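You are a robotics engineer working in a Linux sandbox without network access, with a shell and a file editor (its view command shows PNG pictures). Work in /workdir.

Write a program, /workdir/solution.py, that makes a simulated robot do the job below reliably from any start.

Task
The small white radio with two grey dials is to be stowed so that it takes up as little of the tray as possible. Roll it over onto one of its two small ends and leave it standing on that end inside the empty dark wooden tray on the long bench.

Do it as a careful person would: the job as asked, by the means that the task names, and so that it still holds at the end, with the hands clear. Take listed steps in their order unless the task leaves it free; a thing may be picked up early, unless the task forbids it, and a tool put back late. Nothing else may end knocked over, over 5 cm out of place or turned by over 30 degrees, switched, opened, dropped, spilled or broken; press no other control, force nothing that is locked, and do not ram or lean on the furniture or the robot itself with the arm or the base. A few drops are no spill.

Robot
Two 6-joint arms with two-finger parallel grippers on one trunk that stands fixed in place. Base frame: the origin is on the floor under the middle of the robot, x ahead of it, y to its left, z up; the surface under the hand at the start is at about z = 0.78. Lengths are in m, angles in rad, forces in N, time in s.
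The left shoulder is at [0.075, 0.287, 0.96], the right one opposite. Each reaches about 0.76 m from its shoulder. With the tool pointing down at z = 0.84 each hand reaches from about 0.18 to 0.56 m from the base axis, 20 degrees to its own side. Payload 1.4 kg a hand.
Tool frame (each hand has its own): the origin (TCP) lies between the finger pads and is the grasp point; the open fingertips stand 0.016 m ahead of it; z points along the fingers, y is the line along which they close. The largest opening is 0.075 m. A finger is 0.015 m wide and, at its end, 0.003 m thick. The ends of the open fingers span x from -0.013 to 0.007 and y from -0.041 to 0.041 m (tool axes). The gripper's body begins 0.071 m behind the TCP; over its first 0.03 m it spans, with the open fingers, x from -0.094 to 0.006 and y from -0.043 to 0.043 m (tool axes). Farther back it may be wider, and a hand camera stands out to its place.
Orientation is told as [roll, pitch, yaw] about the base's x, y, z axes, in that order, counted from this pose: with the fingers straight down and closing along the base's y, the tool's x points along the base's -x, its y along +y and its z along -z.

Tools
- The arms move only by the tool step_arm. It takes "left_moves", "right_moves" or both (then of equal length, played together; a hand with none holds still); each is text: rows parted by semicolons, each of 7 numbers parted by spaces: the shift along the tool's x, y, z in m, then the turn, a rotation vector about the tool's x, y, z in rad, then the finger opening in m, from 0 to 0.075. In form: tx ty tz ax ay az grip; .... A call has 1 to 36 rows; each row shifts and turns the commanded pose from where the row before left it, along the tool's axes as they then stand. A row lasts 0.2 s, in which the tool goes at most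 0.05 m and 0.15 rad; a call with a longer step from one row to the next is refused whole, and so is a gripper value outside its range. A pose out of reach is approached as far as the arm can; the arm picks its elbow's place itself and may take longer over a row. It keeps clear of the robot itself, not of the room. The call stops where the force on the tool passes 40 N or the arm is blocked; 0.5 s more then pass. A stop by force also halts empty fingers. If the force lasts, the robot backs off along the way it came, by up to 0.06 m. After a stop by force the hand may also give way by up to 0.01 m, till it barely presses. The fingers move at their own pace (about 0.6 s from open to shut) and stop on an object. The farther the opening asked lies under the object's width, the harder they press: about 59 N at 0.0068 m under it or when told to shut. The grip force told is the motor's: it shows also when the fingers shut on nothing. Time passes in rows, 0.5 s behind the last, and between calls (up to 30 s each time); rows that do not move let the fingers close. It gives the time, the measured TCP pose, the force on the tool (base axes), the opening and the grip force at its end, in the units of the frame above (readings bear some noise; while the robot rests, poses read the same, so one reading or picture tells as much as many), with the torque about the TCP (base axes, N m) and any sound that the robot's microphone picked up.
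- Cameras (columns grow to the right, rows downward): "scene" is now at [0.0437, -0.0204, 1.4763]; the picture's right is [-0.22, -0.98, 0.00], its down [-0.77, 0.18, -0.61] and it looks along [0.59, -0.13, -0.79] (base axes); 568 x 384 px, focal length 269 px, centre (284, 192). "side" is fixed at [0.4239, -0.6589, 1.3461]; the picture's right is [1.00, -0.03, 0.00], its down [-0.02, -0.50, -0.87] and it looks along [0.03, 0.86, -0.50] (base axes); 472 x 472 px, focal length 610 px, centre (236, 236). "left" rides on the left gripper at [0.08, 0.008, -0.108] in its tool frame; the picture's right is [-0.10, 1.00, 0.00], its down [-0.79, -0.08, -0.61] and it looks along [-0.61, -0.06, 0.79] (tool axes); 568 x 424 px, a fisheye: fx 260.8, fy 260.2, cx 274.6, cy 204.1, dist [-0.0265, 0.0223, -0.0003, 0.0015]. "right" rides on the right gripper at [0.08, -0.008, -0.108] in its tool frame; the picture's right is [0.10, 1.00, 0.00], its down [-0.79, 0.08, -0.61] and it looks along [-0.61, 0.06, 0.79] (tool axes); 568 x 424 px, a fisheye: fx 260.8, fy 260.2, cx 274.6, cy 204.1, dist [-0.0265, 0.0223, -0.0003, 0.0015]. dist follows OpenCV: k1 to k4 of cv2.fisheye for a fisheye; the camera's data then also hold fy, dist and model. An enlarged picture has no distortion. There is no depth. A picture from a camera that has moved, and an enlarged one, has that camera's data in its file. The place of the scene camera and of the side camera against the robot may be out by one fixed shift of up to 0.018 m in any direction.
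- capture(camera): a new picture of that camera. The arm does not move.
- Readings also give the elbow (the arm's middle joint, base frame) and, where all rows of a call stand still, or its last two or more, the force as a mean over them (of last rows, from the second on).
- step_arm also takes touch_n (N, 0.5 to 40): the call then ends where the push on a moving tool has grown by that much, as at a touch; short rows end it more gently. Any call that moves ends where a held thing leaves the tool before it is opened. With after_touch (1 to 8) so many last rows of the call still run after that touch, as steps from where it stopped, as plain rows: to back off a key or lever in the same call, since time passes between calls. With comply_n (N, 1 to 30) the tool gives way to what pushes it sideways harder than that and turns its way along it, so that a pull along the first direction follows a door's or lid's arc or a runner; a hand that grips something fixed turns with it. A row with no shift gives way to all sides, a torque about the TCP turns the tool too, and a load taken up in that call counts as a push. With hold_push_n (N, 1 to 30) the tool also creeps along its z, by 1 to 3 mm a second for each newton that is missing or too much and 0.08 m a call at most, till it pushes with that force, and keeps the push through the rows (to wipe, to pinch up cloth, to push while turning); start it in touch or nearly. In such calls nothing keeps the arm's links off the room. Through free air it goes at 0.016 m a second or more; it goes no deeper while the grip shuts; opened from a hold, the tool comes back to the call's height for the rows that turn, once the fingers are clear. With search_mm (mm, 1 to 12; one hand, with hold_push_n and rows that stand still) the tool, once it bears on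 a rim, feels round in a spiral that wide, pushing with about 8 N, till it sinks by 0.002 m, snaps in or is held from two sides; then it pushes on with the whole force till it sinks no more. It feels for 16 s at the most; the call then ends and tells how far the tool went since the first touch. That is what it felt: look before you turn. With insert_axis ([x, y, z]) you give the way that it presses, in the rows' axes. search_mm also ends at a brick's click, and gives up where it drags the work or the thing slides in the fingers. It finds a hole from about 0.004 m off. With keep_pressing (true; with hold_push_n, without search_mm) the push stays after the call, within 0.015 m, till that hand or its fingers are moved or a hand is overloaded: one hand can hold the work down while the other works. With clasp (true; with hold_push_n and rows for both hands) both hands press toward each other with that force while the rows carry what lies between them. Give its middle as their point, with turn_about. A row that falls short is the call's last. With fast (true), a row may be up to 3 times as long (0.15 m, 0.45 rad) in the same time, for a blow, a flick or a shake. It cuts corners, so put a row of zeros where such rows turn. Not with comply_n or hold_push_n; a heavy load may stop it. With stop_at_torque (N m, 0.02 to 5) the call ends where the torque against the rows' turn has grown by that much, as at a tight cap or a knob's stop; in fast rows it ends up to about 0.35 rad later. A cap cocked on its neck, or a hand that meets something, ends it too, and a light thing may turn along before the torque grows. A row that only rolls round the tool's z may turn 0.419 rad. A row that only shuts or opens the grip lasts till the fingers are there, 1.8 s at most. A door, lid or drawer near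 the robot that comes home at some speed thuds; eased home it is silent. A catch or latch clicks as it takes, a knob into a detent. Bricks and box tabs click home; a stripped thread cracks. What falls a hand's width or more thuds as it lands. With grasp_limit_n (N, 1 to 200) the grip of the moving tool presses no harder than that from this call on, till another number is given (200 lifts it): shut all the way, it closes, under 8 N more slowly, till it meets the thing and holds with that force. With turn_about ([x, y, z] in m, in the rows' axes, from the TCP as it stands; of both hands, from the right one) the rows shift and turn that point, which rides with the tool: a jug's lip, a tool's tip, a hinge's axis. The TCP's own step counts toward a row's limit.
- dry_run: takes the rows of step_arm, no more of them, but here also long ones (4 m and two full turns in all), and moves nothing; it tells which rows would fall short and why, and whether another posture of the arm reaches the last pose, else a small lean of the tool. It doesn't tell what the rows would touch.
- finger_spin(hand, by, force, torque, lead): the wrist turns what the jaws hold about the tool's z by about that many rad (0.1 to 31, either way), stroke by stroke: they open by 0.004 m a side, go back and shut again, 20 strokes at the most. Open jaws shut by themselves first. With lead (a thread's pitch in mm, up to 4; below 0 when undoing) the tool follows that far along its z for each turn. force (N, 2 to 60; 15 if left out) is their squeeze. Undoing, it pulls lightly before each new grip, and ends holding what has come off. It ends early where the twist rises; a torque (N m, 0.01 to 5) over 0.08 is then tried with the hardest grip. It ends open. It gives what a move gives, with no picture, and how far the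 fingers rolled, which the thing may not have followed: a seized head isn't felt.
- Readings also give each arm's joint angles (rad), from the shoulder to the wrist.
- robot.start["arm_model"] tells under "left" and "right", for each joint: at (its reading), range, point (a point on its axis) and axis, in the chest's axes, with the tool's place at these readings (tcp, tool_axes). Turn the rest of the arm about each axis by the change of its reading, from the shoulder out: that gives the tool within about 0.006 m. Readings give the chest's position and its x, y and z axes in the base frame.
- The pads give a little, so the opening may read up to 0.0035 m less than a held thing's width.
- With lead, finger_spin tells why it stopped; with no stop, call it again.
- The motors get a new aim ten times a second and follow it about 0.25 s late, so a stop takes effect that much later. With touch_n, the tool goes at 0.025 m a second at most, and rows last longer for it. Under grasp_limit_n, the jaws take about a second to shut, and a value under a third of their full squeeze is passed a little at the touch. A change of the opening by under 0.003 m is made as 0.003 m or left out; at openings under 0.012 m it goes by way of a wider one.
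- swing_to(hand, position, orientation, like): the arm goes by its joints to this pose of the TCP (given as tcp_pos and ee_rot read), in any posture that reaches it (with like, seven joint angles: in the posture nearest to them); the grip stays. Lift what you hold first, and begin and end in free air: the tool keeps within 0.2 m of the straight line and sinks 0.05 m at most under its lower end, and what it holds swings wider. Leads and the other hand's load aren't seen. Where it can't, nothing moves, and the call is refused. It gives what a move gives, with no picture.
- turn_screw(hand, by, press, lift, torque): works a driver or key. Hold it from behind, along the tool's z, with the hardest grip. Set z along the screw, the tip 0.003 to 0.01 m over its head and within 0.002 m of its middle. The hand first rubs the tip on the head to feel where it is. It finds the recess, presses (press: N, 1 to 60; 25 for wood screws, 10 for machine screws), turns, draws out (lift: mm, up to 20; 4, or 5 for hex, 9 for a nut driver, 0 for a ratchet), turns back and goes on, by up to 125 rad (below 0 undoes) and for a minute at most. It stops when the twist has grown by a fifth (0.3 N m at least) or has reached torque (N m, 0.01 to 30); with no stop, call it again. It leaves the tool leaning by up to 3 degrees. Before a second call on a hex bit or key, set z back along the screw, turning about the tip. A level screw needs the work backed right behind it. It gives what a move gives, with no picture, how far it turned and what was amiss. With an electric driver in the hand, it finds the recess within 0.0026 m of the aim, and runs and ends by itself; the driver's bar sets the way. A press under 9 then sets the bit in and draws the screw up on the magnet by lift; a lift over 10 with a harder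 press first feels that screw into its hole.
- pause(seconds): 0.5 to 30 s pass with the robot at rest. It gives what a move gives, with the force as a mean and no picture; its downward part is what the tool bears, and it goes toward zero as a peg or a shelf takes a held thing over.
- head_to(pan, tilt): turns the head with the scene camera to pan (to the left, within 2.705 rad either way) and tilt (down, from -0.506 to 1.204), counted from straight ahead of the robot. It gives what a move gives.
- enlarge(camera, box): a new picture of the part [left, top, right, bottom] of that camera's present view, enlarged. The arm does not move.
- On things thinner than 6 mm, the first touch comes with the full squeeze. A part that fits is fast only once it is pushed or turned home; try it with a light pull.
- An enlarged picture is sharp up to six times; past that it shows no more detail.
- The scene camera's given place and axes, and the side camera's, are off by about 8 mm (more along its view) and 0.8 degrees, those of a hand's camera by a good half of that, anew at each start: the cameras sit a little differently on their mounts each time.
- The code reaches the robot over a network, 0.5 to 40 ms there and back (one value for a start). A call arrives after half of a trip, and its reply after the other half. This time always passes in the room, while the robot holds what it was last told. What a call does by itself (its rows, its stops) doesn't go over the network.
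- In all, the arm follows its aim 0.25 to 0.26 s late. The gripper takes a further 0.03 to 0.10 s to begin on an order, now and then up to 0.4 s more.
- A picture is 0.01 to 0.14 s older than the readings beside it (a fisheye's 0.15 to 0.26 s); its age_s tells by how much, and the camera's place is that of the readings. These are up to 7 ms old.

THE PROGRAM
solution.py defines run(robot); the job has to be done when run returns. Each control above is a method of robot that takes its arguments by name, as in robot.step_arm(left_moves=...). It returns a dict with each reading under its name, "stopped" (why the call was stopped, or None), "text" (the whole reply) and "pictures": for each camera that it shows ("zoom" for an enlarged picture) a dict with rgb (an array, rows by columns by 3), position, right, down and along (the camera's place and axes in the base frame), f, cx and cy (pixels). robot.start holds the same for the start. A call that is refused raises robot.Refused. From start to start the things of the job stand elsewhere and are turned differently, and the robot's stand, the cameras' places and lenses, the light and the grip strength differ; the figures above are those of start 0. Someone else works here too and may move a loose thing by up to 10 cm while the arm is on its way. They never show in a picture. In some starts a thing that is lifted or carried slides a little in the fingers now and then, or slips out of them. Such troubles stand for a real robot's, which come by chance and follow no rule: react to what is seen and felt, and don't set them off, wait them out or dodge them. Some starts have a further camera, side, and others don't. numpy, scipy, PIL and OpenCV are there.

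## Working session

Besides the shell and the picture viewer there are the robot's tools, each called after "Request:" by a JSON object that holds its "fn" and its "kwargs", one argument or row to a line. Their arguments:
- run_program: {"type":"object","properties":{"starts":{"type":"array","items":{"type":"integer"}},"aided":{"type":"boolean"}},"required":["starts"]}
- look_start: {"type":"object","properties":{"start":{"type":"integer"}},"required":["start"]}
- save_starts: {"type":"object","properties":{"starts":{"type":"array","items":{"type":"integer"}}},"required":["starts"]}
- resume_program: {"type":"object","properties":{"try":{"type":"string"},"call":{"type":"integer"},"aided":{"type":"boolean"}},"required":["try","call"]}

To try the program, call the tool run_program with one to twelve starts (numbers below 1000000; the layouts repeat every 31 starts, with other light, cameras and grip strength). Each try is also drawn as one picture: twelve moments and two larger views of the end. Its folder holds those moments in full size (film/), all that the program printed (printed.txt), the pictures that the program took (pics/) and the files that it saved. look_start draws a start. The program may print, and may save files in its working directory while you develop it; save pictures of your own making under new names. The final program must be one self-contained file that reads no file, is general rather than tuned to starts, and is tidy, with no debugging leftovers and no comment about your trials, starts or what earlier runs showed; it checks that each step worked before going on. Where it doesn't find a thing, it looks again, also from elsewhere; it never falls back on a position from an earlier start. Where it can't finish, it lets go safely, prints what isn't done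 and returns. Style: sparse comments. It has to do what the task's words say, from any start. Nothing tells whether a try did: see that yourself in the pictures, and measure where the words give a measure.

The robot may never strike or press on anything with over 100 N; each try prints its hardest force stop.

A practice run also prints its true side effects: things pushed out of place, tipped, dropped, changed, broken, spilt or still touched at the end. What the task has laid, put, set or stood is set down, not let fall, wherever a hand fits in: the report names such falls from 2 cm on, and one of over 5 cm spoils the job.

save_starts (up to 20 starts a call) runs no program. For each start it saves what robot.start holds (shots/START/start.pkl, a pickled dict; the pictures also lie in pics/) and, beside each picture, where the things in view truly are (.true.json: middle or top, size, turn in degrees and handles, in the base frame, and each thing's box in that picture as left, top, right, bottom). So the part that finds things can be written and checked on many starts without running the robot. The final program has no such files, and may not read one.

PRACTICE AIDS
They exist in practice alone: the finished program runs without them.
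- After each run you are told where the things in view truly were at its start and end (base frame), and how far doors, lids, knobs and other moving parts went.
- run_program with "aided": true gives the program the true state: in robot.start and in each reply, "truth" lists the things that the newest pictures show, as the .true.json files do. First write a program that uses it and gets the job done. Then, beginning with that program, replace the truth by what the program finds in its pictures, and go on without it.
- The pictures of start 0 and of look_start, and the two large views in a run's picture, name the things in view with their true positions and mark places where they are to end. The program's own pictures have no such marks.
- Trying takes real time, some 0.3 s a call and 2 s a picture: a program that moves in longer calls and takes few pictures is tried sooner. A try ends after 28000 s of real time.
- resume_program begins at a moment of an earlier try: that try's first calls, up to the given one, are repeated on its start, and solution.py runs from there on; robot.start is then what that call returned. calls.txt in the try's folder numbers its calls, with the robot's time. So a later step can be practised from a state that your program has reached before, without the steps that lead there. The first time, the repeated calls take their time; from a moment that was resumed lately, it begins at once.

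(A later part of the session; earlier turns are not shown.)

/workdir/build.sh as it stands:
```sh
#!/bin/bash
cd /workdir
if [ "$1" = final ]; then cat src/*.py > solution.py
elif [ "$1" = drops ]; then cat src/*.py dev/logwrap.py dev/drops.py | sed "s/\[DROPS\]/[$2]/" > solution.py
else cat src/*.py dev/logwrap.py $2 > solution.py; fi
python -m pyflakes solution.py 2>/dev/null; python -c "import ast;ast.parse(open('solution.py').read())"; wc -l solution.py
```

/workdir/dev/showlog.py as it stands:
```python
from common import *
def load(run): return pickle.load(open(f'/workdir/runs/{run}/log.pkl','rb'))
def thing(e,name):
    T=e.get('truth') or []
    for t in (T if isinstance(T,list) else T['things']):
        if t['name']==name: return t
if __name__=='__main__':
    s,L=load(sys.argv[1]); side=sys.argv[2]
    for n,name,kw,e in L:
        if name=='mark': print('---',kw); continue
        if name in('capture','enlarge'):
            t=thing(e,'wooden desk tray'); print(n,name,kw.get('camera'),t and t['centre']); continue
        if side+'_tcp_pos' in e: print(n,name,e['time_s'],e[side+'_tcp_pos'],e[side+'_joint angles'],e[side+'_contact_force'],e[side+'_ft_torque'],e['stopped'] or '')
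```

Request:
{"fn": "run_program", "kwargs": {
  "starts": [96,98,99,100,101,102,103,104,105,106,107,127],
  "aided": false
}}

```text
start 96: the program ran to its end; ended at 175 s after 95 calls; force stops 0; side effects: none; picture: runs/045_start96/film.png
truly, at the start (base frame, m): battery radio middle [0.58, -0.039, 0.815], turned 176.0 degrees; wooden desk tray middle [0.45, 0.15, 0.807], turned 90.0 degrees; battery radio tuning dial middle [0.547, -0.033, 0.858], turned to 0.0 degrees (shut 0.0, open 270.0); visitor badge middle [0.51, -0.28, 0.78], turned -87.0 degrees; taxi receipt middle [0.52, 0.38, 0.781], its own corners [[0.48, 0.412, 0.78], [0.475, 0.355, 0.78], [0.56, 0.348, 0.78], [0.565, 0.405, 0.78]], 100% lying open; battery radio volume dial middle [0.613, -0.039, 0.858], turned to 0.0 degrees (shut 0.0, open 240.0); top bench drawer near the plant middle [0.438, 0.33, 0.64], slid to 0.0 (shut 0.0, open 0.39)
truly, at the end (base frame, m): battery radio middle [0.457, 0.105, 0.859], turned 92.0 degrees; wooden desk tray middle [0.45, 0.15, 0.807], turned 90.0 degrees; postal scale tare key middle [0.502, -0.495, 0.81], slid to -0.0 (shut 0.0, open 0.002); taxi receipt middle [0.52, 0.38, 0.781], its own corners [[0.48, 0.412, 0.78], [0.475, 0.355, 0.78], [0.56, 0.348, 0.78], [0.565, 0.405, 0.78]], 100% lying open; battery radio tuning dial middle [0.453, 0.149, 0.892], turned to 0.0 degrees (shut 0.0, open 270.0); visitor badge middle [0.51, -0.28, 0.78], turned -87.0 degrees; battery radio volume dial middle [0.453, 0.149, 0.826], turned to 0.0 degrees (shut 0.0, open 240.0); postal scale middle [0.58, -0.44, 0.799], turned -90.0 degrees; top bench drawer near the plant middle [0.438, 0.33, 0.64], slid to 0.0 (shut 0.0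, open 0.39)
truly, parts that move: battery radio tuning dial turns from 0 (shut) to 270 (open) degrees: 0 at the start, 0 to 0 on the way, 0 at the end; battery radio volume dial turns from 0 (shut) to 240 (open) degrees: 0 at the start, 0 to 0 on the way, 0 at the end; top bench drawer near the plant slides from 0 (shut) to 390 (open) mm: 0 at the start, 0 to 0 on the way, 0 at the end; postal scale tare key slides from 0 (shut) to 2 (open) mm: -0 at the start, -0 to -0 on the way, -0 at the end; two-hole punch lever turns from 0 (shut) to 50 (open) degrees: -0 at the start, -0 to -0 on the way, -0 at the end; label printer print key slides from 0 (shut) to 2 (open) mm: -0 at the start, -0 to -0 on the way, -0 at the end; heavy stapler lever turns from 0 (shut) to 50 (open) degrees: -0 at the start, -0 to -0 on the way, -0 at the end; middle bench drawer near the plant slides from 0 (shut) to 390 (open) mm: 0 at the start, 0 to 0 on the way, 0 at the end
Setback: the left arm stopped: stopped in row 6 (left hand): the held thing left the tool; the commanded pose is now the measured one.
Done: the radio stands on its end inside the tray.

start 98: the program ran to its end; ended at 74 s after 40 calls; force stops 0; side effects: none; picture: runs/045_start98/film.png
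truly, at the start (base frame, m): battery radio middle [0.496, -0.02, 0.815], turned -40.0 degrees; wooden desk tray middle [0.45, 0.2, 0.807], turned 90.0 degrees; visitor badge middle [0.51, -0.23, 0.78], turned -87.0 degrees; postal scale tare key middle [0.502, -0.445, 0.81], slid to -0.0 (shut 0.0, open 0.002); postal scale middle [0.58, -0.39, 0.799], turned -90.0 degrees; battery radio volume dial middle [0.469, -0.001, 0.858], turned to -0.0 degrees (shut 0.0, open 240.0); battery radio tuning dial middle [0.519, -0.044, 0.858], turned to -0.0 degrees (shut 0.0, open 270.0); sharpener crank middle [0.68, -0.575, 0.841], turned to 0.0 degrees (shut 0.0, open 360.0); taxi receipt middle [0.52, 0.43, 0.781], its own corners [[0.48, 0.462, 0.78], [0.475, 0.405, 0.78], [0.56, 0.398, 0.78], [0.565, 0.455, 0.78]], 100% lying open; label printer print key middle [0.838, -0.341, 0.851], slid to -0.0 (shut 0.0, open 0.002)
truly, at the end (base frame, m): battery radio middle [0.447, 0.159, 0.859], turned -76.0 degrees; wooden desk tray middle [0.45, 0.2, 0.807], turned 90.0 degrees; postal scale tare key middle [0.502, -0.445, 0.81], slid to -0.0 (shut 0.0, open 0.002); battery radio volume dial middle [0.443, 0.203, 0.892], turned to 0.0 degrees (shut 0.0, open 240.0); battery radio tuning dial middle [0.443, 0.203, 0.826], turned to 0.0 degrees (shut 0.0, open 270.0); taxi receipt middle [0.52, 0.43, 0.781], its own corners [[0.48, 0.462, 0.78], [0.475, 0.405, 0.78], [0.56, 0.398, 0.78], [0.565, 0.455, 0.78]], 100% lying open; postal scale middle [0.58, -0.39, 0.799], turned -90.0 degrees; visitor badge middle [0.51, -0.23, 0.78], turned -87.0 degrees; top bench drawer near the plant middle [0.438, 0.38, 0.64], slid to 0.0 (shut 0.0, open 0.39)
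truly, parts that move: postal scale tare key slides from 0 (shut) to 2 (open) mm: -0 at the start, -0 to -0 on the way, -0 at the end; battery radio volume dial turns from 0 (shut) to 240 (open) degrees: -0 at the start, -0 to -0 on the way, 0 at the end; battery radio tuning dial turns from 0 (shut) to 270 (open) degrees: -0 at the start, -0 to -0 on the way, 0 at the end; sharpener crank turns from 0 (shut) to 360 (open) degrees: 0 at the start, 0 to 0 on the way, 0 at the end; label printer print key slides from 0 (shut) to 2 (open) mm: -0 at the start, -0 to -0 on the way, -0 at the end; top bench drawer near the plant slides from 0 (shut) to 390 (open) mm: 0 at the start, 0 to 0 on the way, 0 at the end; heavy stapler lever turns from 0 (shut) to 50 (open) degrees: -0 at the start, -0 to -0 on the way, -0 at the end
Done: the radio stands on its end inside the tray.

start 99: the program ran to its end; ended at 147 s after 83 calls; force stops 0; side effects: none; picture: runs/045_start99/film.png
truly, at the start (base frame, m): battery radio middle [0.523, -0.153, 0.815], turned 153.0 degrees; wooden desk tray middle [0.446, 0.078, 0.807], turned 96.0 degrees; battery radio tuning dial middle [0.495, -0.135, 0.858], turned to 0.0 degrees (shut 0.0, open 270.0); battery radio volume dial middle [0.554, -0.165, 0.858], turned to 0.0 degrees (shut 0.0, open 240.0); taxi receipt middle [0.57, 0.38, 0.781], its own corners [[0.53, 0.412, 0.78], [0.525, 0.356, 0.78], [0.61, 0.348, 0.78], [0.615, 0.405, 0.78]], 100% lying open; visitor badge middle [0.56, -0.28, 0.78], turned -87.0 degrees; top bench drawer near the plant middle [0.488, 0.33, 0.64], slid to 0.0 (shut 0.0, open 0.39)
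truly, at the end (base frame, m): battery radio middle [0.492, 0.059, 0.859], turned -172.0 degrees; wooden desk tray middle [0.446, 0.078, 0.807], turned 96.0 degrees; postal scale tare key middle [0.552, -0.495, 0.81], slid to -0.0 (shut 0.0, open 0.002); taxi receipt middle [0.57, 0.38, 0.781], its own corners [[0.53, 0.412, 0.78], [0.525, 0.356, 0.78], [0.61, 0.348, 0.78], [0.615, 0.405, 0.78]], 100% lying open; visitor badge middle [0.56, -0.28, 0.78], turned -87.0 degrees; battery radio tuning dial middle [0.45, 0.071, 0.892], turned to 0.0 degrees (shut 0.0, open 270.0); postal scale middle [0.63, -0.44, 0.799], turned -90.0 degrees; battery radio volume dial middle [0.45, 0.071, 0.826], turned to 0.0 degrees (shut 0.0, open 240.0); top bench drawer near the plant middle [0.488, 0.33, 0.64], slid to 0.0 (shut 0.0, open 0.39)
truly, parts that move: battery radio tuning dial turns from 0 (shut) to 270 (open) degrees: 0 at the start, 0 to 0 on the way, 0 at the end; battery radio volume dial turns from 0 (shut) to 240 (open) degrees: 0 at the start, 0 to 0 on the way, 0 at the end; top bench drawer near the plant slides from 0 (shut) to 390 (open) mm: 0 at the start, 0 to 0 on the way, 0 at the end; postal scale tare key slides from 0 (shut) to 2 (open) mm: -0 at the start, -0 to -0 on the way, -0 at the end
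Setback: the radio is no longer where it was.
Setback: the left arm stopped: stopped in row 9 (left hand): the held thing left the tool; the commanded pose is now the measured one.
Done: the radio stands on its end inside the tray.

start 100: the program ran to its end; ended at 85 s after 45 calls; force stops 0; side effects: none; picture: runs/045_start100/film.png
truly, at the start (base frame, m): battery radio middle [0.548, -0.125, 0.815], turned -46.0 degrees; wooden desk tray middle [0.4, 0.1, 0.807], turned 90.0 degrees; battery radio volume dial middle [0.523, -0.103, 0.858], turned to -0.0 degrees (shut 0.0, open 240.0); battery radio tuning dial middle [0.569, -0.15, 0.858], turned to -0.0 degrees (shut 0.0, open 270.0); visitor badge middle [0.46, -0.33, 0.78], turned -87.0 degrees; taxi receipt middle [0.47, 0.33, 0.781], its own corners [[0.43, 0.362, 0.78], [0.425, 0.306, 0.78], [0.51, 0.298, 0.78], [0.515, 0.355, 0.78]], 100% lying open
truly, at the end (base frame, m): battery radio middle [0.447, 0.076, 0.859], turned -12.0 degrees; wooden desk tray middle [0.4, 0.1, 0.807], turned 90.0 degrees; postal scale tare key middle [0.452, -0.545, 0.81], slid to -0.0 (shut 0.0, open 0.002); visitor badge middle [0.46, -0.33, 0.78], turned -87.0 degrees; taxi receipt middle [0.47, 0.33, 0.781], its own corners [[0.43, 0.362, 0.78], [0.425, 0.306, 0.78], [0.51, 0.298, 0.78], [0.515, 0.355, 0.78]], 100% lying open; postal scale middle [0.53, -0.49, 0.799], turned -90.0 degrees; battery radio volume dial middle [0.407, 0.094, 0.892], turned to 0.0 degrees (shut 0.0, open 240.0); battery radio tuning dial middle [0.407, 0.094, 0.826], turned to 0.0 degrees (shut 0.0, open 270.0)
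truly, parts that move: battery radio volume dial turns from 0 (shut) to 240 (open) degrees: -0 at the start, -0 to -0 on the way, 0 at the end; battery radio tuning dial turns from 0 (shut) to 270 (open) degrees: -0 at the start, -0 to -0 on the way, 0 at the end; postal scale tare key slides from 0 (shut) to 2 (open) mm: -0 at the start, -0 to -0 on the way, -0 at the end; two-hole punch lever turns from 0 (shut) to 50 (open) degrees: -0 at the start, -0 to -0 on the way, -0 at the end; label printer print key slides from 0 (shut) to 2 (open) mm: -0 at the start, -0 to -0 on the way, -0 at the end; label printer lid turns from 0 (shut) to 95 (open) degrees: -0 at the start, -0 to -0 on the way, -0 at the end; heavy stapler lever turns from 0 (shut) to 50 (open) degrees: -0 at the start, -0 to -0 on the way, -0 at the end
Done: the radio stands on its end inside the tray.

start 101: the program ran to its end; ended at 106 s after 60 calls; force stops 0; side effects: none; picture: runs/045_start101/film.png
truly, at the start (base frame, m): battery radio middle [0.518, -0.075, 0.815], turned 109.0 degrees; wooden desk tray middle [0.36, 0.172, 0.807], turned 172.0 degrees; postal scale tare key middle [0.502, -0.495, 0.81], slid to -0.0 (shut 0.0, open 0.002); battery radio tuning dial middle [0.51, -0.043, 0.858], turned to 0.0 degrees (shut 0.0, open 270.0); battery radio volume dial middle [0.532, -0.105, 0.858], turned to 0.0 degrees (shut 0.0, open 240.0); visitor badge middle [0.51, -0.28, 0.78], turned -87.0 degrees; postal scale middle [0.58, -0.44, 0.799], turned -90.0 degrees; taxi receipt middle [0.52, 0.38, 0.781], its own corners [[0.48, 0.412, 0.78], [0.475, 0.355, 0.78], [0.56, 0.348, 0.78], [0.565, 0.405, 0.78]], 100% lying open
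truly, at the end (base frame, m): battery radio middle [0.36, 0.168, 0.859], turned 107.0 degrees; wooden desk tray middle [0.36, 0.172, 0.807], turned 172.0 degrees; battery radio tuning dial middle [0.349, 0.21, 0.892], turned to 0.0 degrees (shut 0.0, open 270.0); battery radio volume dial middle [0.349, 0.21, 0.826], turned to 0.0 degrees (shut 0.0, open 240.0); postal scale tare key middle [0.502, -0.495, 0.81], slid to -0.0 (shut 0.0, open 0.002); taxi receipt middle [0.52, 0.38, 0.781], its own corners [[0.48, 0.412, 0.78], [0.475, 0.355, 0.78], [0.56, 0.348, 0.78], [0.565, 0.405, 0.78]], 100% lying open; visitor badge middle [0.51, -0.28, 0.78], turned -87.0 degrees; postal scale middle [0.58, -0.44, 0.799], turned -90.0 degrees; top bench drawer near the plant middle [0.438, 0.33, 0.64], slid to 0.0 (shut 0.0, open 0.39)
truly, parts that move: postal scale tare key slides from 0 (shut) to 2 (open) mm: -0 at the start, -0 to -0 on the way, -0 at the end; battery radio tuning dial turns from 0 (shut) to 270 (open) degrees: 0 at the start, 0 to 0 on the way, 0 at the end; battery radio volume dial turns from 0 (shut) to 240 (open) degrees: 0 at the start, 0 to 0 on the way, 0 at the end; top bench drawer near the plant slides from 0 (shut) to 390 (open) mm: 0 at the start, 0 to 0 on the way, 0 at the end; two-hole punch lever turns from 0 (shut) to 50 (open) degrees: -0 at the start, -0 to -0 on the way, -0 at the end; label printer print key slides from 0 (shut) to 2 (open) mm: -0 at the start, -0 to -0 on the way, -0 at the end; label printer lid turns from 0 (shut) to 95 (open) degrees: -0 at the start, -0 to -0 on the way, -0 at the end; middle bench drawer near the plant slides from 0 (shut) to 390 (open) mm: 0 at the start, 0 to 0 on the way, 0 at the end
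Setback: the radio is no longer where it was.
Done: the radio stands on its end inside the tray.

start 102: the program ran to its end; ended at 80 s after 40 calls; force stops 0; side effects: none; picture: runs/045_start102/film.png
truly, at the start (base frame, m): battery radio middle [0.575, -0.159, 0.815], turned -38.0 degrees; wooden desk tray middle [0.356, 0.184, 0.807], turned 72.0 degrees; battery radio volume dial middle [0.547, -0.141, 0.858], turned to -0.0 degrees (shut 0.0, open 240.0); visitor badge middle [0.51, -0.28, 0.78], turned -87.0 degrees; battery radio tuning dial middle [0.599, -0.181, 0.858], turned to -0.0 degrees (shut 0.0, open 270.0)
truly, at the end (base frame, m): battery radio middle [0.357, 0.181, 0.859], turned -77.0 degrees; wooden desk tray middle [0.356, 0.184, 0.807], turned 72.0 degrees; battery radio volume dial middle [0.352, 0.224, 0.892], turned to 0.0 degrees (shut 0.0, open 240.0); battery radio tuning dial middle [0.352, 0.224, 0.826], turned to 0.0 degrees (shut 0.0, open 270.0); postal scale tare key middle [0.502, -0.495, 0.81], slid to -0.0 (shut 0.0, open 0.002); taxi receipt middle [0.52, 0.38, 0.781], its own corners [[0.48, 0.412, 0.78], [0.475, 0.356, 0.78], [0.56, 0.348, 0.78], [0.565, 0.405, 0.78]], 100% lying open; visitor badge middle [0.51, -0.28, 0.78], turned -87.0 degrees; postal scale middle [0.58, -0.44, 0.799], turned -90.0 degrees; top bench drawer near the plant middle [0.438, 0.33, 0.64], slid to 0.0 (shut 0.0, open 0.39)
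truly, parts that move: battery radio volume dial turns from 0 (shut) to 240 (open) degrees: -0 at the start, -0 to -0 on the way, 0 at the end; battery radio tuning dial turns from 0 (shut) to 270 (open) degrees: -0 at the start, -0 to -0 on the way, 0 at the end; top bench drawer near the plant slides from 0 (shut) to 390 (open) mm: 0 at the start, 0 to 0 on the way, 0 at the end; postal scale tare key slides from 0 (shut) to 2 (open) mm: -0 at the start, -0 to -0 on the way, -0 at the end; label printer print key slides from 0 (shut) to 2 (open) mm: -0 at the start, -0 to -0 on the way, -0 at the end; label printer lid turns from 0 (shut) to 95 (open) degrees: -0 at the start, -0 to -0 on the way, -0 at the end; two-hole punch lever turns from 0 (shut) to 50 (open) degrees: -0 at the start, -0 to -0 on the way, -0 at the end; middle bench drawer near the plant slides from 0 (shut) to 390 (open) mm: 0 at the start, 0 to 0 on the way, 0 at the end
Done: the radio stands on its end inside the tray.

start 103: the program ran to its end; ended at 98 s after 49 calls; force stops 0; side effects: none; picture: runs/045_start103/film.png
truly, at the start (base frame, m): battery radio middle [0.547, -0.055, 0.815], turned 161.0 degrees; wooden desk tray middle [0.428, 0.194, 0.807], turned 91.0 degrees; battery radio tuning dial middle [0.517, -0.041, 0.858], turned to -0.0 degrees (shut 0.0, open 270.0); battery radio volume dial middle [0.579, -0.063, 0.858], turned to -0.0 degrees (shut 0.0, open 240.0); visitor badge middle [0.51, -0.28, 0.78], turned -87.0 degrees; taxi receipt middle [0.52, 0.38, 0.781], its own corners [[0.48, 0.412, 0.78], [0.475, 0.355, 0.78], [0.56, 0.348, 0.78], [0.565, 0.405, 0.78]], 100% lying open; top bench drawer near the plant middle [0.438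, 0.33, 0.64], slid to 0.0 (shut 0.0, open 0.39)
truly, at the end (base frame, m): battery radio middle [0.429, 0.143, 0.859], turned 109.0 degrees; wooden desk tray middle [0.428, 0.194, 0.807], turned 91.0 degrees; battery radio tuning dial middle [0.426, 0.187, 0.892], turned to 0.0 degrees (shut 0.0, open 270.0); postal scale tare key middle [0.502, -0.495, 0.81], slid to -0.0 (shut 0.0, open 0.002); battery radio volume dial middle [0.426, 0.187, 0.826], turned to 0.0 degrees (shut 0.0, open 240.0); taxi receipt middle [0.52, 0.38, 0.781], its own corners [[0.48, 0.412, 0.78], [0.475, 0.355, 0.78], [0.56, 0.348, 0.78], [0.565, 0.405, 0.78]], 100% lying open; visitor badge middle [0.51, -0.28, 0.78], turned -87.0 degrees; postal scale middle [0.58, -0.44, 0.799], turned -90.0 degrees; top bench drawer near the plant middle [0.438, 0.33, 0.64], slid to 0.0 (shut 0.0, open 0.39)
truly, parts that move: battery radio tuning dial turns from 0 (shut) to 270 (open) degrees: -0 at the start, -0 to -0 on the way, 0 at the end; battery radio volume dial turns from 0 (shut) to 240 (open) degrees: -0 at the start, -0 to -0 on the way, 0 at the end; top bench drawer near the plant slides from 0 (shut) to 390 (open) mm: 0 at the start, 0 to 0 on the way, 0 at the end; postal scale tare key slides from 0 (shut) to 2 (open) mm: -0 at the start, -0 to -0 on the way, -0 at the end; heavy stapler lever turns from 0 (shut) to 50 (open) degrees: -0 at the start, -0 to -0 on the way, -0 at the end; middle bench drawer near the plant slides from 0 (shut) to 390 (open) mm: 0 at the start, 0 to 0 on the way, 0 at the end
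Setback: the radio is no longer where it was.
Done: the radio stands on its end inside the tray.

start 104: the program ran to its end; ended at 78 s after 41 calls; force stops 0; side effects: none; picture: runs/045_start104/film.png
truly, at the start (base frame, m): battery radio middle [0.499, -0.034, 0.815], turned 172.0 degrees; wooden desk tray middle [0.401, 0.169, 0.807], turned 8.0 degrees; battery radio tuning dial middle [0.467, -0.026, 0.858], turned to 0.0 degrees (shut 0.0, open 270.0); battery radio volume dial middle [0.532, -0.036, 0.858], turned to 0.0 degrees (shut 0.0, open 240.0); visitor badge middle [0.51, -0.28, 0.78], turned -87.0 degrees; taxi receipt middle [0.52, 0.38, 0.781], its own corners [[0.48, 0.412, 0.78], [0.475, 0.355, 0.78], [0.56, 0.348, 0.78], [0.565, 0.405, 0.78]], 100% lying open; top bench drawer near the plant middle [0.438, 0.33, 0.64], slid to 0.0 (shut 0.0, open 0.39)
truly, at the end (base frame, m): battery radio middle [0.405, 0.118, 0.859], turned 99.0 degrees; wooden desk tray middle [0.401, 0.169, 0.807], turned 7.0 degrees; postal scale tare key middle [0.502, -0.495, 0.81], slid to -0.0 (shut 0.0, open 0.002); battery radio tuning dial middle [0.402, 0.162, 0.892], turned to 0.0 degrees (shut 0.0, open 270.0); taxi receipt middle [0.52, 0.38, 0.781], its own corners [[0.48, 0.412, 0.78], [0.475, 0.355, 0.78], [0.56, 0.348, 0.78], [0.565, 0.405, 0.78]], 100% lying open; battery radio volume dial middle [0.402, 0.162, 0.826], turned to 0.0 degrees (shut 0.0, open 240.0); visitor badge middle [0.51, -0.28, 0.78], turned -87.0 degrees; postal scale middle [0.58, -0.44, 0.799], turned -90.0 degrees; top bench drawer near the plant middle [0.438, 0.33, 0.64], slid to 0.0 (shut 0.0, open 0.39)
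truly, parts that move: battery radio tuning dial turns from 0 (shut) to 270 (open) degrees: 0 at the start, 0 to 0 on the way, 0 at the end; battery radio volume dial turns from 0 (shut) to 240 (open) degrees: 0 at the start, 0 to 0 on the way, 0 at the end; top bench drawer near the plant slides from 0 (shut) to 390 (open) mm: 0 at the start, 0 to 0 on the way, 0 at the end; postal scale tare key slides from 0 (shut) to 2 (open) mm: -0 at the start, -0 to -0 on the way, -0 at the end
Done: the radio stands on its end inside the tray.

start 105: the program ran to its end; ended at 78 s after 39 calls; force stops 0; side effects: none; picture: runs/045_start105/film.png
truly, at the start (base frame, m): battery radio middle [0.466, -0.134, 0.815], turned 145.0 degrees; wooden desk tray middle [0.332, 0.143, 0.807], turned 81.0 degrees; postal scale tare key middle [0.452, -0.545, 0.81], slid to -0.0 (shut 0.0, open 0.002); battery radio tuning dial middle [0.441, -0.112, 0.858], turned to 0.0 degrees (shut 0.0, open 270.0); visitor badge middle [0.46, -0.33, 0.78], turned -87.0 degrees; postal scale middle [0.53, -0.49, 0.799], turned -90.0 degrees; battery radio volume dial middle [0.495, -0.15, 0.858], turned to 0.0 degrees (shut 0.0, open 240.0); taxi receipt middle [0.47, 0.33, 0.781], its own corners [[0.43, 0.362, 0.78], [0.425, 0.306, 0.78], [0.51, 0.298, 0.78], [0.515, 0.355, 0.78]], 100% lying open
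truly, at the end (base frame, m): battery radio middle [0.361, 0.16, 0.859], turned -145.0 degrees; wooden desk tray middle [0.332, 0.143, 0.807], turned 81.0 degrees; postal scale tare key middle [0.452, -0.545, 0.81], slid to -0.0 (shut 0.0, open 0.002); visitor badge middle [0.46, -0.33, 0.78], turned -87.0 degrees; battery radio tuning dial middle [0.324, 0.136, 0.892], turned to 0.0 degrees (shut 0.0, open 270.0); taxi receipt middle [0.47, 0.33, 0.781], its own corners [[0.43, 0.362, 0.78], [0.425, 0.306, 0.78], [0.51, 0.298, 0.78], [0.515, 0.355, 0.78]], 100% lying open; postal scale middle [0.53, -0.49, 0.799], turned -90.0 degrees; battery radio volume dial middle [0.324, 0.136, 0.826], turned to 0.0 degrees (shut 0.0, open 240.0); plant leaf middle [0.15, 0.831, 0.917], turned to -0.1 degrees (shut -40.0, open 40.0)
truly, parts that move: postal scale tare key slides from 0 (shut) to 2 (open) mm: -0 at the start, -0 to -0 on the way, -0 at the end; battery radio tuning dial turns from 0 (shut) to 270 (open) degrees: 0 at the start, 0 to 0 on the way, 0 at the end; battery radio volume dial turns from 0 (shut) to 240 (open) degrees: 0 at the start, 0 to 0 on the way, 0 at the end; plant leaf turns from -40 (shut) to 40 (open) degrees: -0.1 at the start, -0.1 to -0.1 on the way, -0.1 at the end; heavy stapler lever turns from 0 (shut) to 50 (open) degrees: -0 at the start, -0 to -0 on the way, -0 at the end
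Done: the radio stands on its end inside the tray.

start 106: the program ran to its end; ended at 142 s after 74 calls; force stops 0; side effects: none; picture: runs/045_start106/film.png
truly, at the start (base frame, m): battery radio middle [0.478, -0.107, 0.815], turned 5.0 degrees; wooden desk tray middle [0.355, 0.194, 0.807], turned -153.0 degrees; postal scale tare key middle [0.502, -0.445, 0.81], slid to -0.0 (shut 0.0, open 0.002); battery radio volume dial middle [0.445, -0.113, 0.858], turned to 0.0 degrees (shut 0.0, open 240.0); battery radio tuning dial middle [0.511, -0.107, 0.858], turned to 0.0 degrees (shut 0.0, open 270.0); postal scale middle [0.58, -0.39, 0.799], turned -90.0 degrees; visitor badge middle [0.51, -0.23, 0.78], turned -87.0 degrees; taxi receipt middle [0.52, 0.43, 0.781], its own corners [[0.48, 0.462, 0.78], [0.475, 0.405, 0.78], [0.56, 0.398, 0.78], [0.565, 0.455, 0.78]], 100% lying open
truly, at the end (base frame, m): battery radio middle [0.371, 0.181, 0.859], turned -84.0 degrees; wooden desk tray middle [0.355, 0.194, 0.807], turned -153.0 degrees; battery radio volume dial middle [0.366, 0.225, 0.892], turned to 0.0 degrees (shut 0.0, open 240.0); battery radio tuning dial middle [0.366, 0.225, 0.826], turned to 0.0 degrees (shut 0.0, open 270.0); postal scale tare key middle [0.502, -0.445, 0.81], slid to -0.0 (shut 0.0, open 0.002); taxi receipt middle [0.52, 0.43, 0.781], its own corners [[0.48, 0.462, 0.78], [0.475, 0.405, 0.78], [0.56, 0.398, 0.78], [0.565, 0.455, 0.78]], 100% lying open; postal scale middle [0.58, -0.39, 0.799], turned -90.0 degrees; visitor badge middle [0.51, -0.23, 0.78], turned -87.0 degrees; top bench drawer near the plant middle [0.438, 0.38, 0.64], slid to 0.0 (shut 0.0, open 0.39)
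truly, parts that move: postal scale tare key slides from 0 (shut) to 2 (open) mm: -0 at the start, -0 to -0 on the way, -0 at the end; battery radio volume dial turns from 0 (shut) to 240 (open) degrees: 0 at the start, 0 to 0 on the way, 0 at the end; battery radio tuning dial turns from 0 (shut) to 270 (open) degrees: 0 at the start, 0 to 0 on the way, 0 at the end; top bench drawer near the plant slides from 0 (shut) to 390 (open) mm: 0 at the start, 0 to 0 on the way, 0 at the end; label printer print key slides from 0 (shut) to 2 (open) mm: -0 at the start, -0 to -0 on the way, -0 at the end; middle bench drawer near the plant slides from 0 (shut) to 390 (open) mm: 0 at the start, 0 to 0 on the way, 0 at the end
Setback: the left arm stopped: stopped in row 8 (left hand): the held thing left the tool; the commanded pose is now the measured one.
Setback: the radio is no longer where it was.
Done: the radio stands on its end inside the tray.

start 107: the program ran to its end; ended at 91 s after 51 calls; force stops 0; side effects: none; picture: runs/045_start107/film.png
truly, at the start (base frame, m): battery radio middle [0.537, -0.196, 0.815], turned -149.0 degrees; wooden desk tray middle [0.379, 0.111, 0.807], turned 176.0 degrees; taxi receipt middle [0.52, 0.33, 0.781], its own corners [[0.48, 0.362, 0.78], [0.475, 0.306, 0.78], [0.56, 0.298, 0.78], [0.565, 0.355, 0.78]], 100% lying open; postal scale tare key middle [0.502, -0.545, 0.81], slid to -0.0 (shut 0.0, open 0.002); top bench drawer near the plant middle [0.438, 0.28, 0.64], slid to 0.0 (shut 0.0, open 0.39); visitor badge middle [0.51, -0.33, 0.78], turned -87.0 degrees; postal scale middle [0.58, -0.49, 0.799], turned -90.0 degrees; battery radio tuning dial middle [0.507, -0.21, 0.858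], turned to -0.0 degrees (shut 0.0, open 270.0)
truly, at the end (base frame, m): battery radio middle [0.357, 0.136, 0.859], turned -63.0 degrees; wooden desk tray middle [0.379, 0.111, 0.807], turned 176.0 degrees; postal scale tare key middle [0.502, -0.545, 0.81], slid to -0.0 (shut 0.0, open 0.002); visitor badge middle [0.51, -0.33, 0.78], turned -87.0 degrees; taxi receipt middle [0.52, 0.33, 0.781], its own corners [[0.48, 0.362, 0.78], [0.475, 0.306, 0.78], [0.56, 0.298, 0.78], [0.565, 0.355, 0.78]], 100% lying open; battery radio tuning dial middle [0.381, 0.1, 0.892], turned to 0.0 degrees (shut 0.0, open 270.0); postal scale middle [0.58, -0.49, 0.799], turned -90.0 degrees; battery radio volume dial middle [0.381, 0.1, 0.826], turned to 0.0 degrees (shut 0.0, open 240.0); top bench drawer near the plant middle [0.438, 0.28, 0.64], slid to 0.0 (shut 0.0, open 0.39)
truly, parts that move: postal scale tare key slides from 0 (shut) to 2 (open) mm: -0 at the start, -0 to -0 on the way, -0 at the end; top bench drawer near the plant slides from 0 (shut) to 390 (open) mm: 0 at the start, 0 to 0 on the way, 0 at the end; battery radio tuning dial turns from 0 (shut) to 270 (open) degrees: -0 at the start, -0 to -0 on the way, 0 at the end; battery radio volume dial turns from 0 (shut) to 240 (open) degrees: -0 at the start, -0 to -0 on the way, 0 at the end; label printer print key slides from 0 (shut) to 2 (open) mm: -0 at the start, -0 to -0 on the way, -0 at the end; plant leaf turns from -40 (shut) to 40 (open) degrees: -0.1 at the start, -0.1 to -0.1 on the way, -0.1 at the end; label printer lid turns from 0 (shut) to 95 (open) degrees: -0 at the start, -0 to -0 on the way, -0 at the end; two-hole punch lever turns from 0 (shut) to 50 (open) degrees: -0 at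 the start, -0 to -0 on the way, -0 at the end
Setback: the radio is no longer where it was.
Done: the radio stands on its end inside the tray.

start 127: the program ran to its end; ended at 79 s after 42 calls; force stops 0; side effects: none; picture: runs/045_start127/film.png
truly, at the start (base frame, m): battery radio middle [0.58, -0.039, 0.815], turned 176.0 degrees; wooden desk tray middle [0.45, 0.15, 0.807], turned 90.0 degrees; battery radio tuning dial middle [0.547, -0.033, 0.858], turned to 0.0 degrees (shut 0.0, open 270.0); visitor badge middle [0.51, -0.28, 0.78], turned -87.0 degrees; battery radio volume dial middle [0.613, -0.038, 0.858], turned to 0.0 degrees (shut 0.0, open 240.0)
truly, at the end (base frame, m): battery radio middle [0.454, 0.103, 0.859], turned 98.0 degrees; wooden desk tray middle [0.45, 0.15, 0.807], turned 90.0 degrees; postal scale tare key middle [0.502, -0.495, 0.81], slid to -0.0 (shut 0.0, open 0.002); taxi receipt middle [0.52, 0.38, 0.781], its own corners [[0.48, 0.412, 0.78], [0.475, 0.356, 0.78], [0.56, 0.348, 0.78], [0.565, 0.405, 0.78]], 100% lying open; battery radio tuning dial middle [0.451, 0.146, 0.892], turned to 0.0 degrees (shut 0.0, open 270.0); visitor badge middle [0.51, -0.28, 0.78], turned -87.0 degrees; battery radio volume dial middle [0.451, 0.146, 0.826], turned to 0.0 degrees (shut 0.0, open 240.0); postal scale middle [0.58, -0.44, 0.799], turned -90.0 degrees; top bench drawer near the plant middle [0.438, 0.33, 0.64], slid to 0.0 (shut 0.0, open 0.39)
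truly, parts that move: battery radio tuning dial turns from 0 (shut) to 270 (open) degrees: 0 at the start, 0 to 0 on the way, 0 at the end; battery radio volume dial turns from 0 (shut) to 240 (open) degrees: 0 at the start, 0 to 0 on the way, 0 at the end; top bench drawer near the plant slides from 0 (shut) to 390 (open) mm: 0 at the start, 0 to 0 on the way, 0 at the end; postal scale tare key slides from 0 (shut) to 2 (open) mm: -0 at the start, -0 to -0 on the way, -0 at the end; two-hole punch lever turns from 0 (shut) to 50 (open) degrees: -0 at the start, -0 to -0 on the way, -0 at the end; label printer print key slides from 0 (shut) to 2 (open) mm: -0 at the start, -0 to -0 on the way, -0 at the end; heavy stapler lever turns from 0 (shut) to 50 (open) degrees: -0 at the start, -0 to -0 on the way, -0 at the end; middle bench drawer near the plant slides from 0 (shut) to 390 (open) mm: 0 at the start, 0 to 0 on the way, 0 at the end
Done: the radio stands on its end inside the tray.
```

View /workdir/runs/045_start96/film.png

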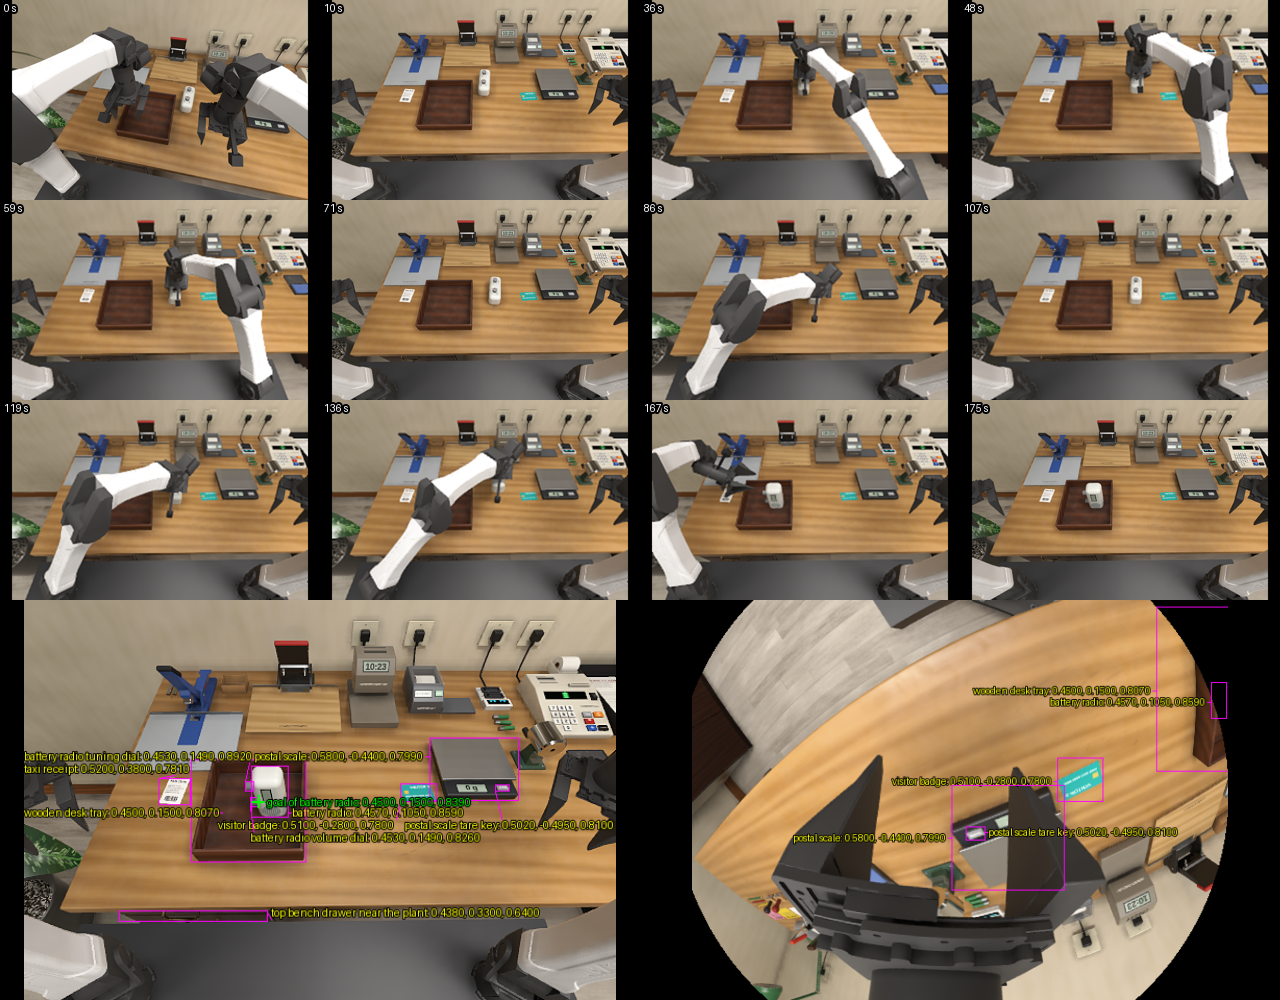

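```bash
cd /workdir && cp -r src src_v6 && cat dev/w2.py && cat dev/drops.py
```

```text
from showlog import *
s,L=load(sys.argv[1]); lo,hi=int(sys.argv[2]),int(sys.argv[3]); side=None
for n,name,kw,e in L:
    if name=='mark' and 'side' in e: side=e['side']
    if not lo<=n<=hi: continue
    if name=='mark':
        if kw in('approach','/approach'): print('---',kw,'grip',e['grip'][:3,3],'lean',np.degrees(np.arcsin(e['grip'][0,2])).round(),'bias',e['bias'][:3,3], 'goal',e['goal'][:3,3])
        if kw=='/survey': print('--- survey',e['room_radio'][:3,3],np.degrees(np.arctan2(*e['room_radio'][1::-1,0])).round(),e['room_radio'][2,:3],e['room_tray'][:3,3])
        if kw=='setback': print('---',e)
        continue
    t=thing(e,'battery radio'); t=t and (t['centre'],t['yaw'],t['tilt'])
    if name in('capture','enlarge'): print(n,name,kw.get('camera'),t); continue
    if side and side+'_tcp_pos' in e: print(n,name,e['time_s'],e[side+'_tcp_pos'],e[side+'_ee_rot'],e[side+'_gripper_width'],e[side+'_grip_force'],e[side+'_contact_force'],e['stopped'] or '')


# ---- development: let the radio go at random moments of the carry
_rng = np.random.default_rng(); _left = [DROPS]
_cross0, _roll0, _move0 = Transfer.cross, Transfer.roll, Hand.move
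_armed = [None]
def _arm_for(f, chance):
    def g(self, *a):
        if _left[0] > 0 and abs(self.goal[2, 0]) > 0.9 and _rng.random() < chance: _armed[0] = self
        try: f(self, *a)
        finally: _armed[0] = None
    return g
def _move_d(self, path, **k):
    if _armed[0] is None or len(path) < 6: return _move0(self, path, **k)
    n = int(_rng.integers(2, len(path)))
    _left[0] -= 1; _armed[0] = None
    _move0(self, path[:n]); self.load = 0.0; self.fingers(OPEN)
    raise Setback(f"test drop {n}/{len(path)}")
Transfer.cross, Transfer.roll, Hand.move = _arm_for(_cross0, 0.5), _arm_for(_roll0, 1.0), _move_d
```

```bash
cd /workdir && ./build.sh final && python dev/lint.py; awk 'length>120' solution.py; cp solution.py solution_046.py; grep -n "open(\|pickle\|truth" solution.py
```

```text
1359 solution.py
attrs never read set()
```

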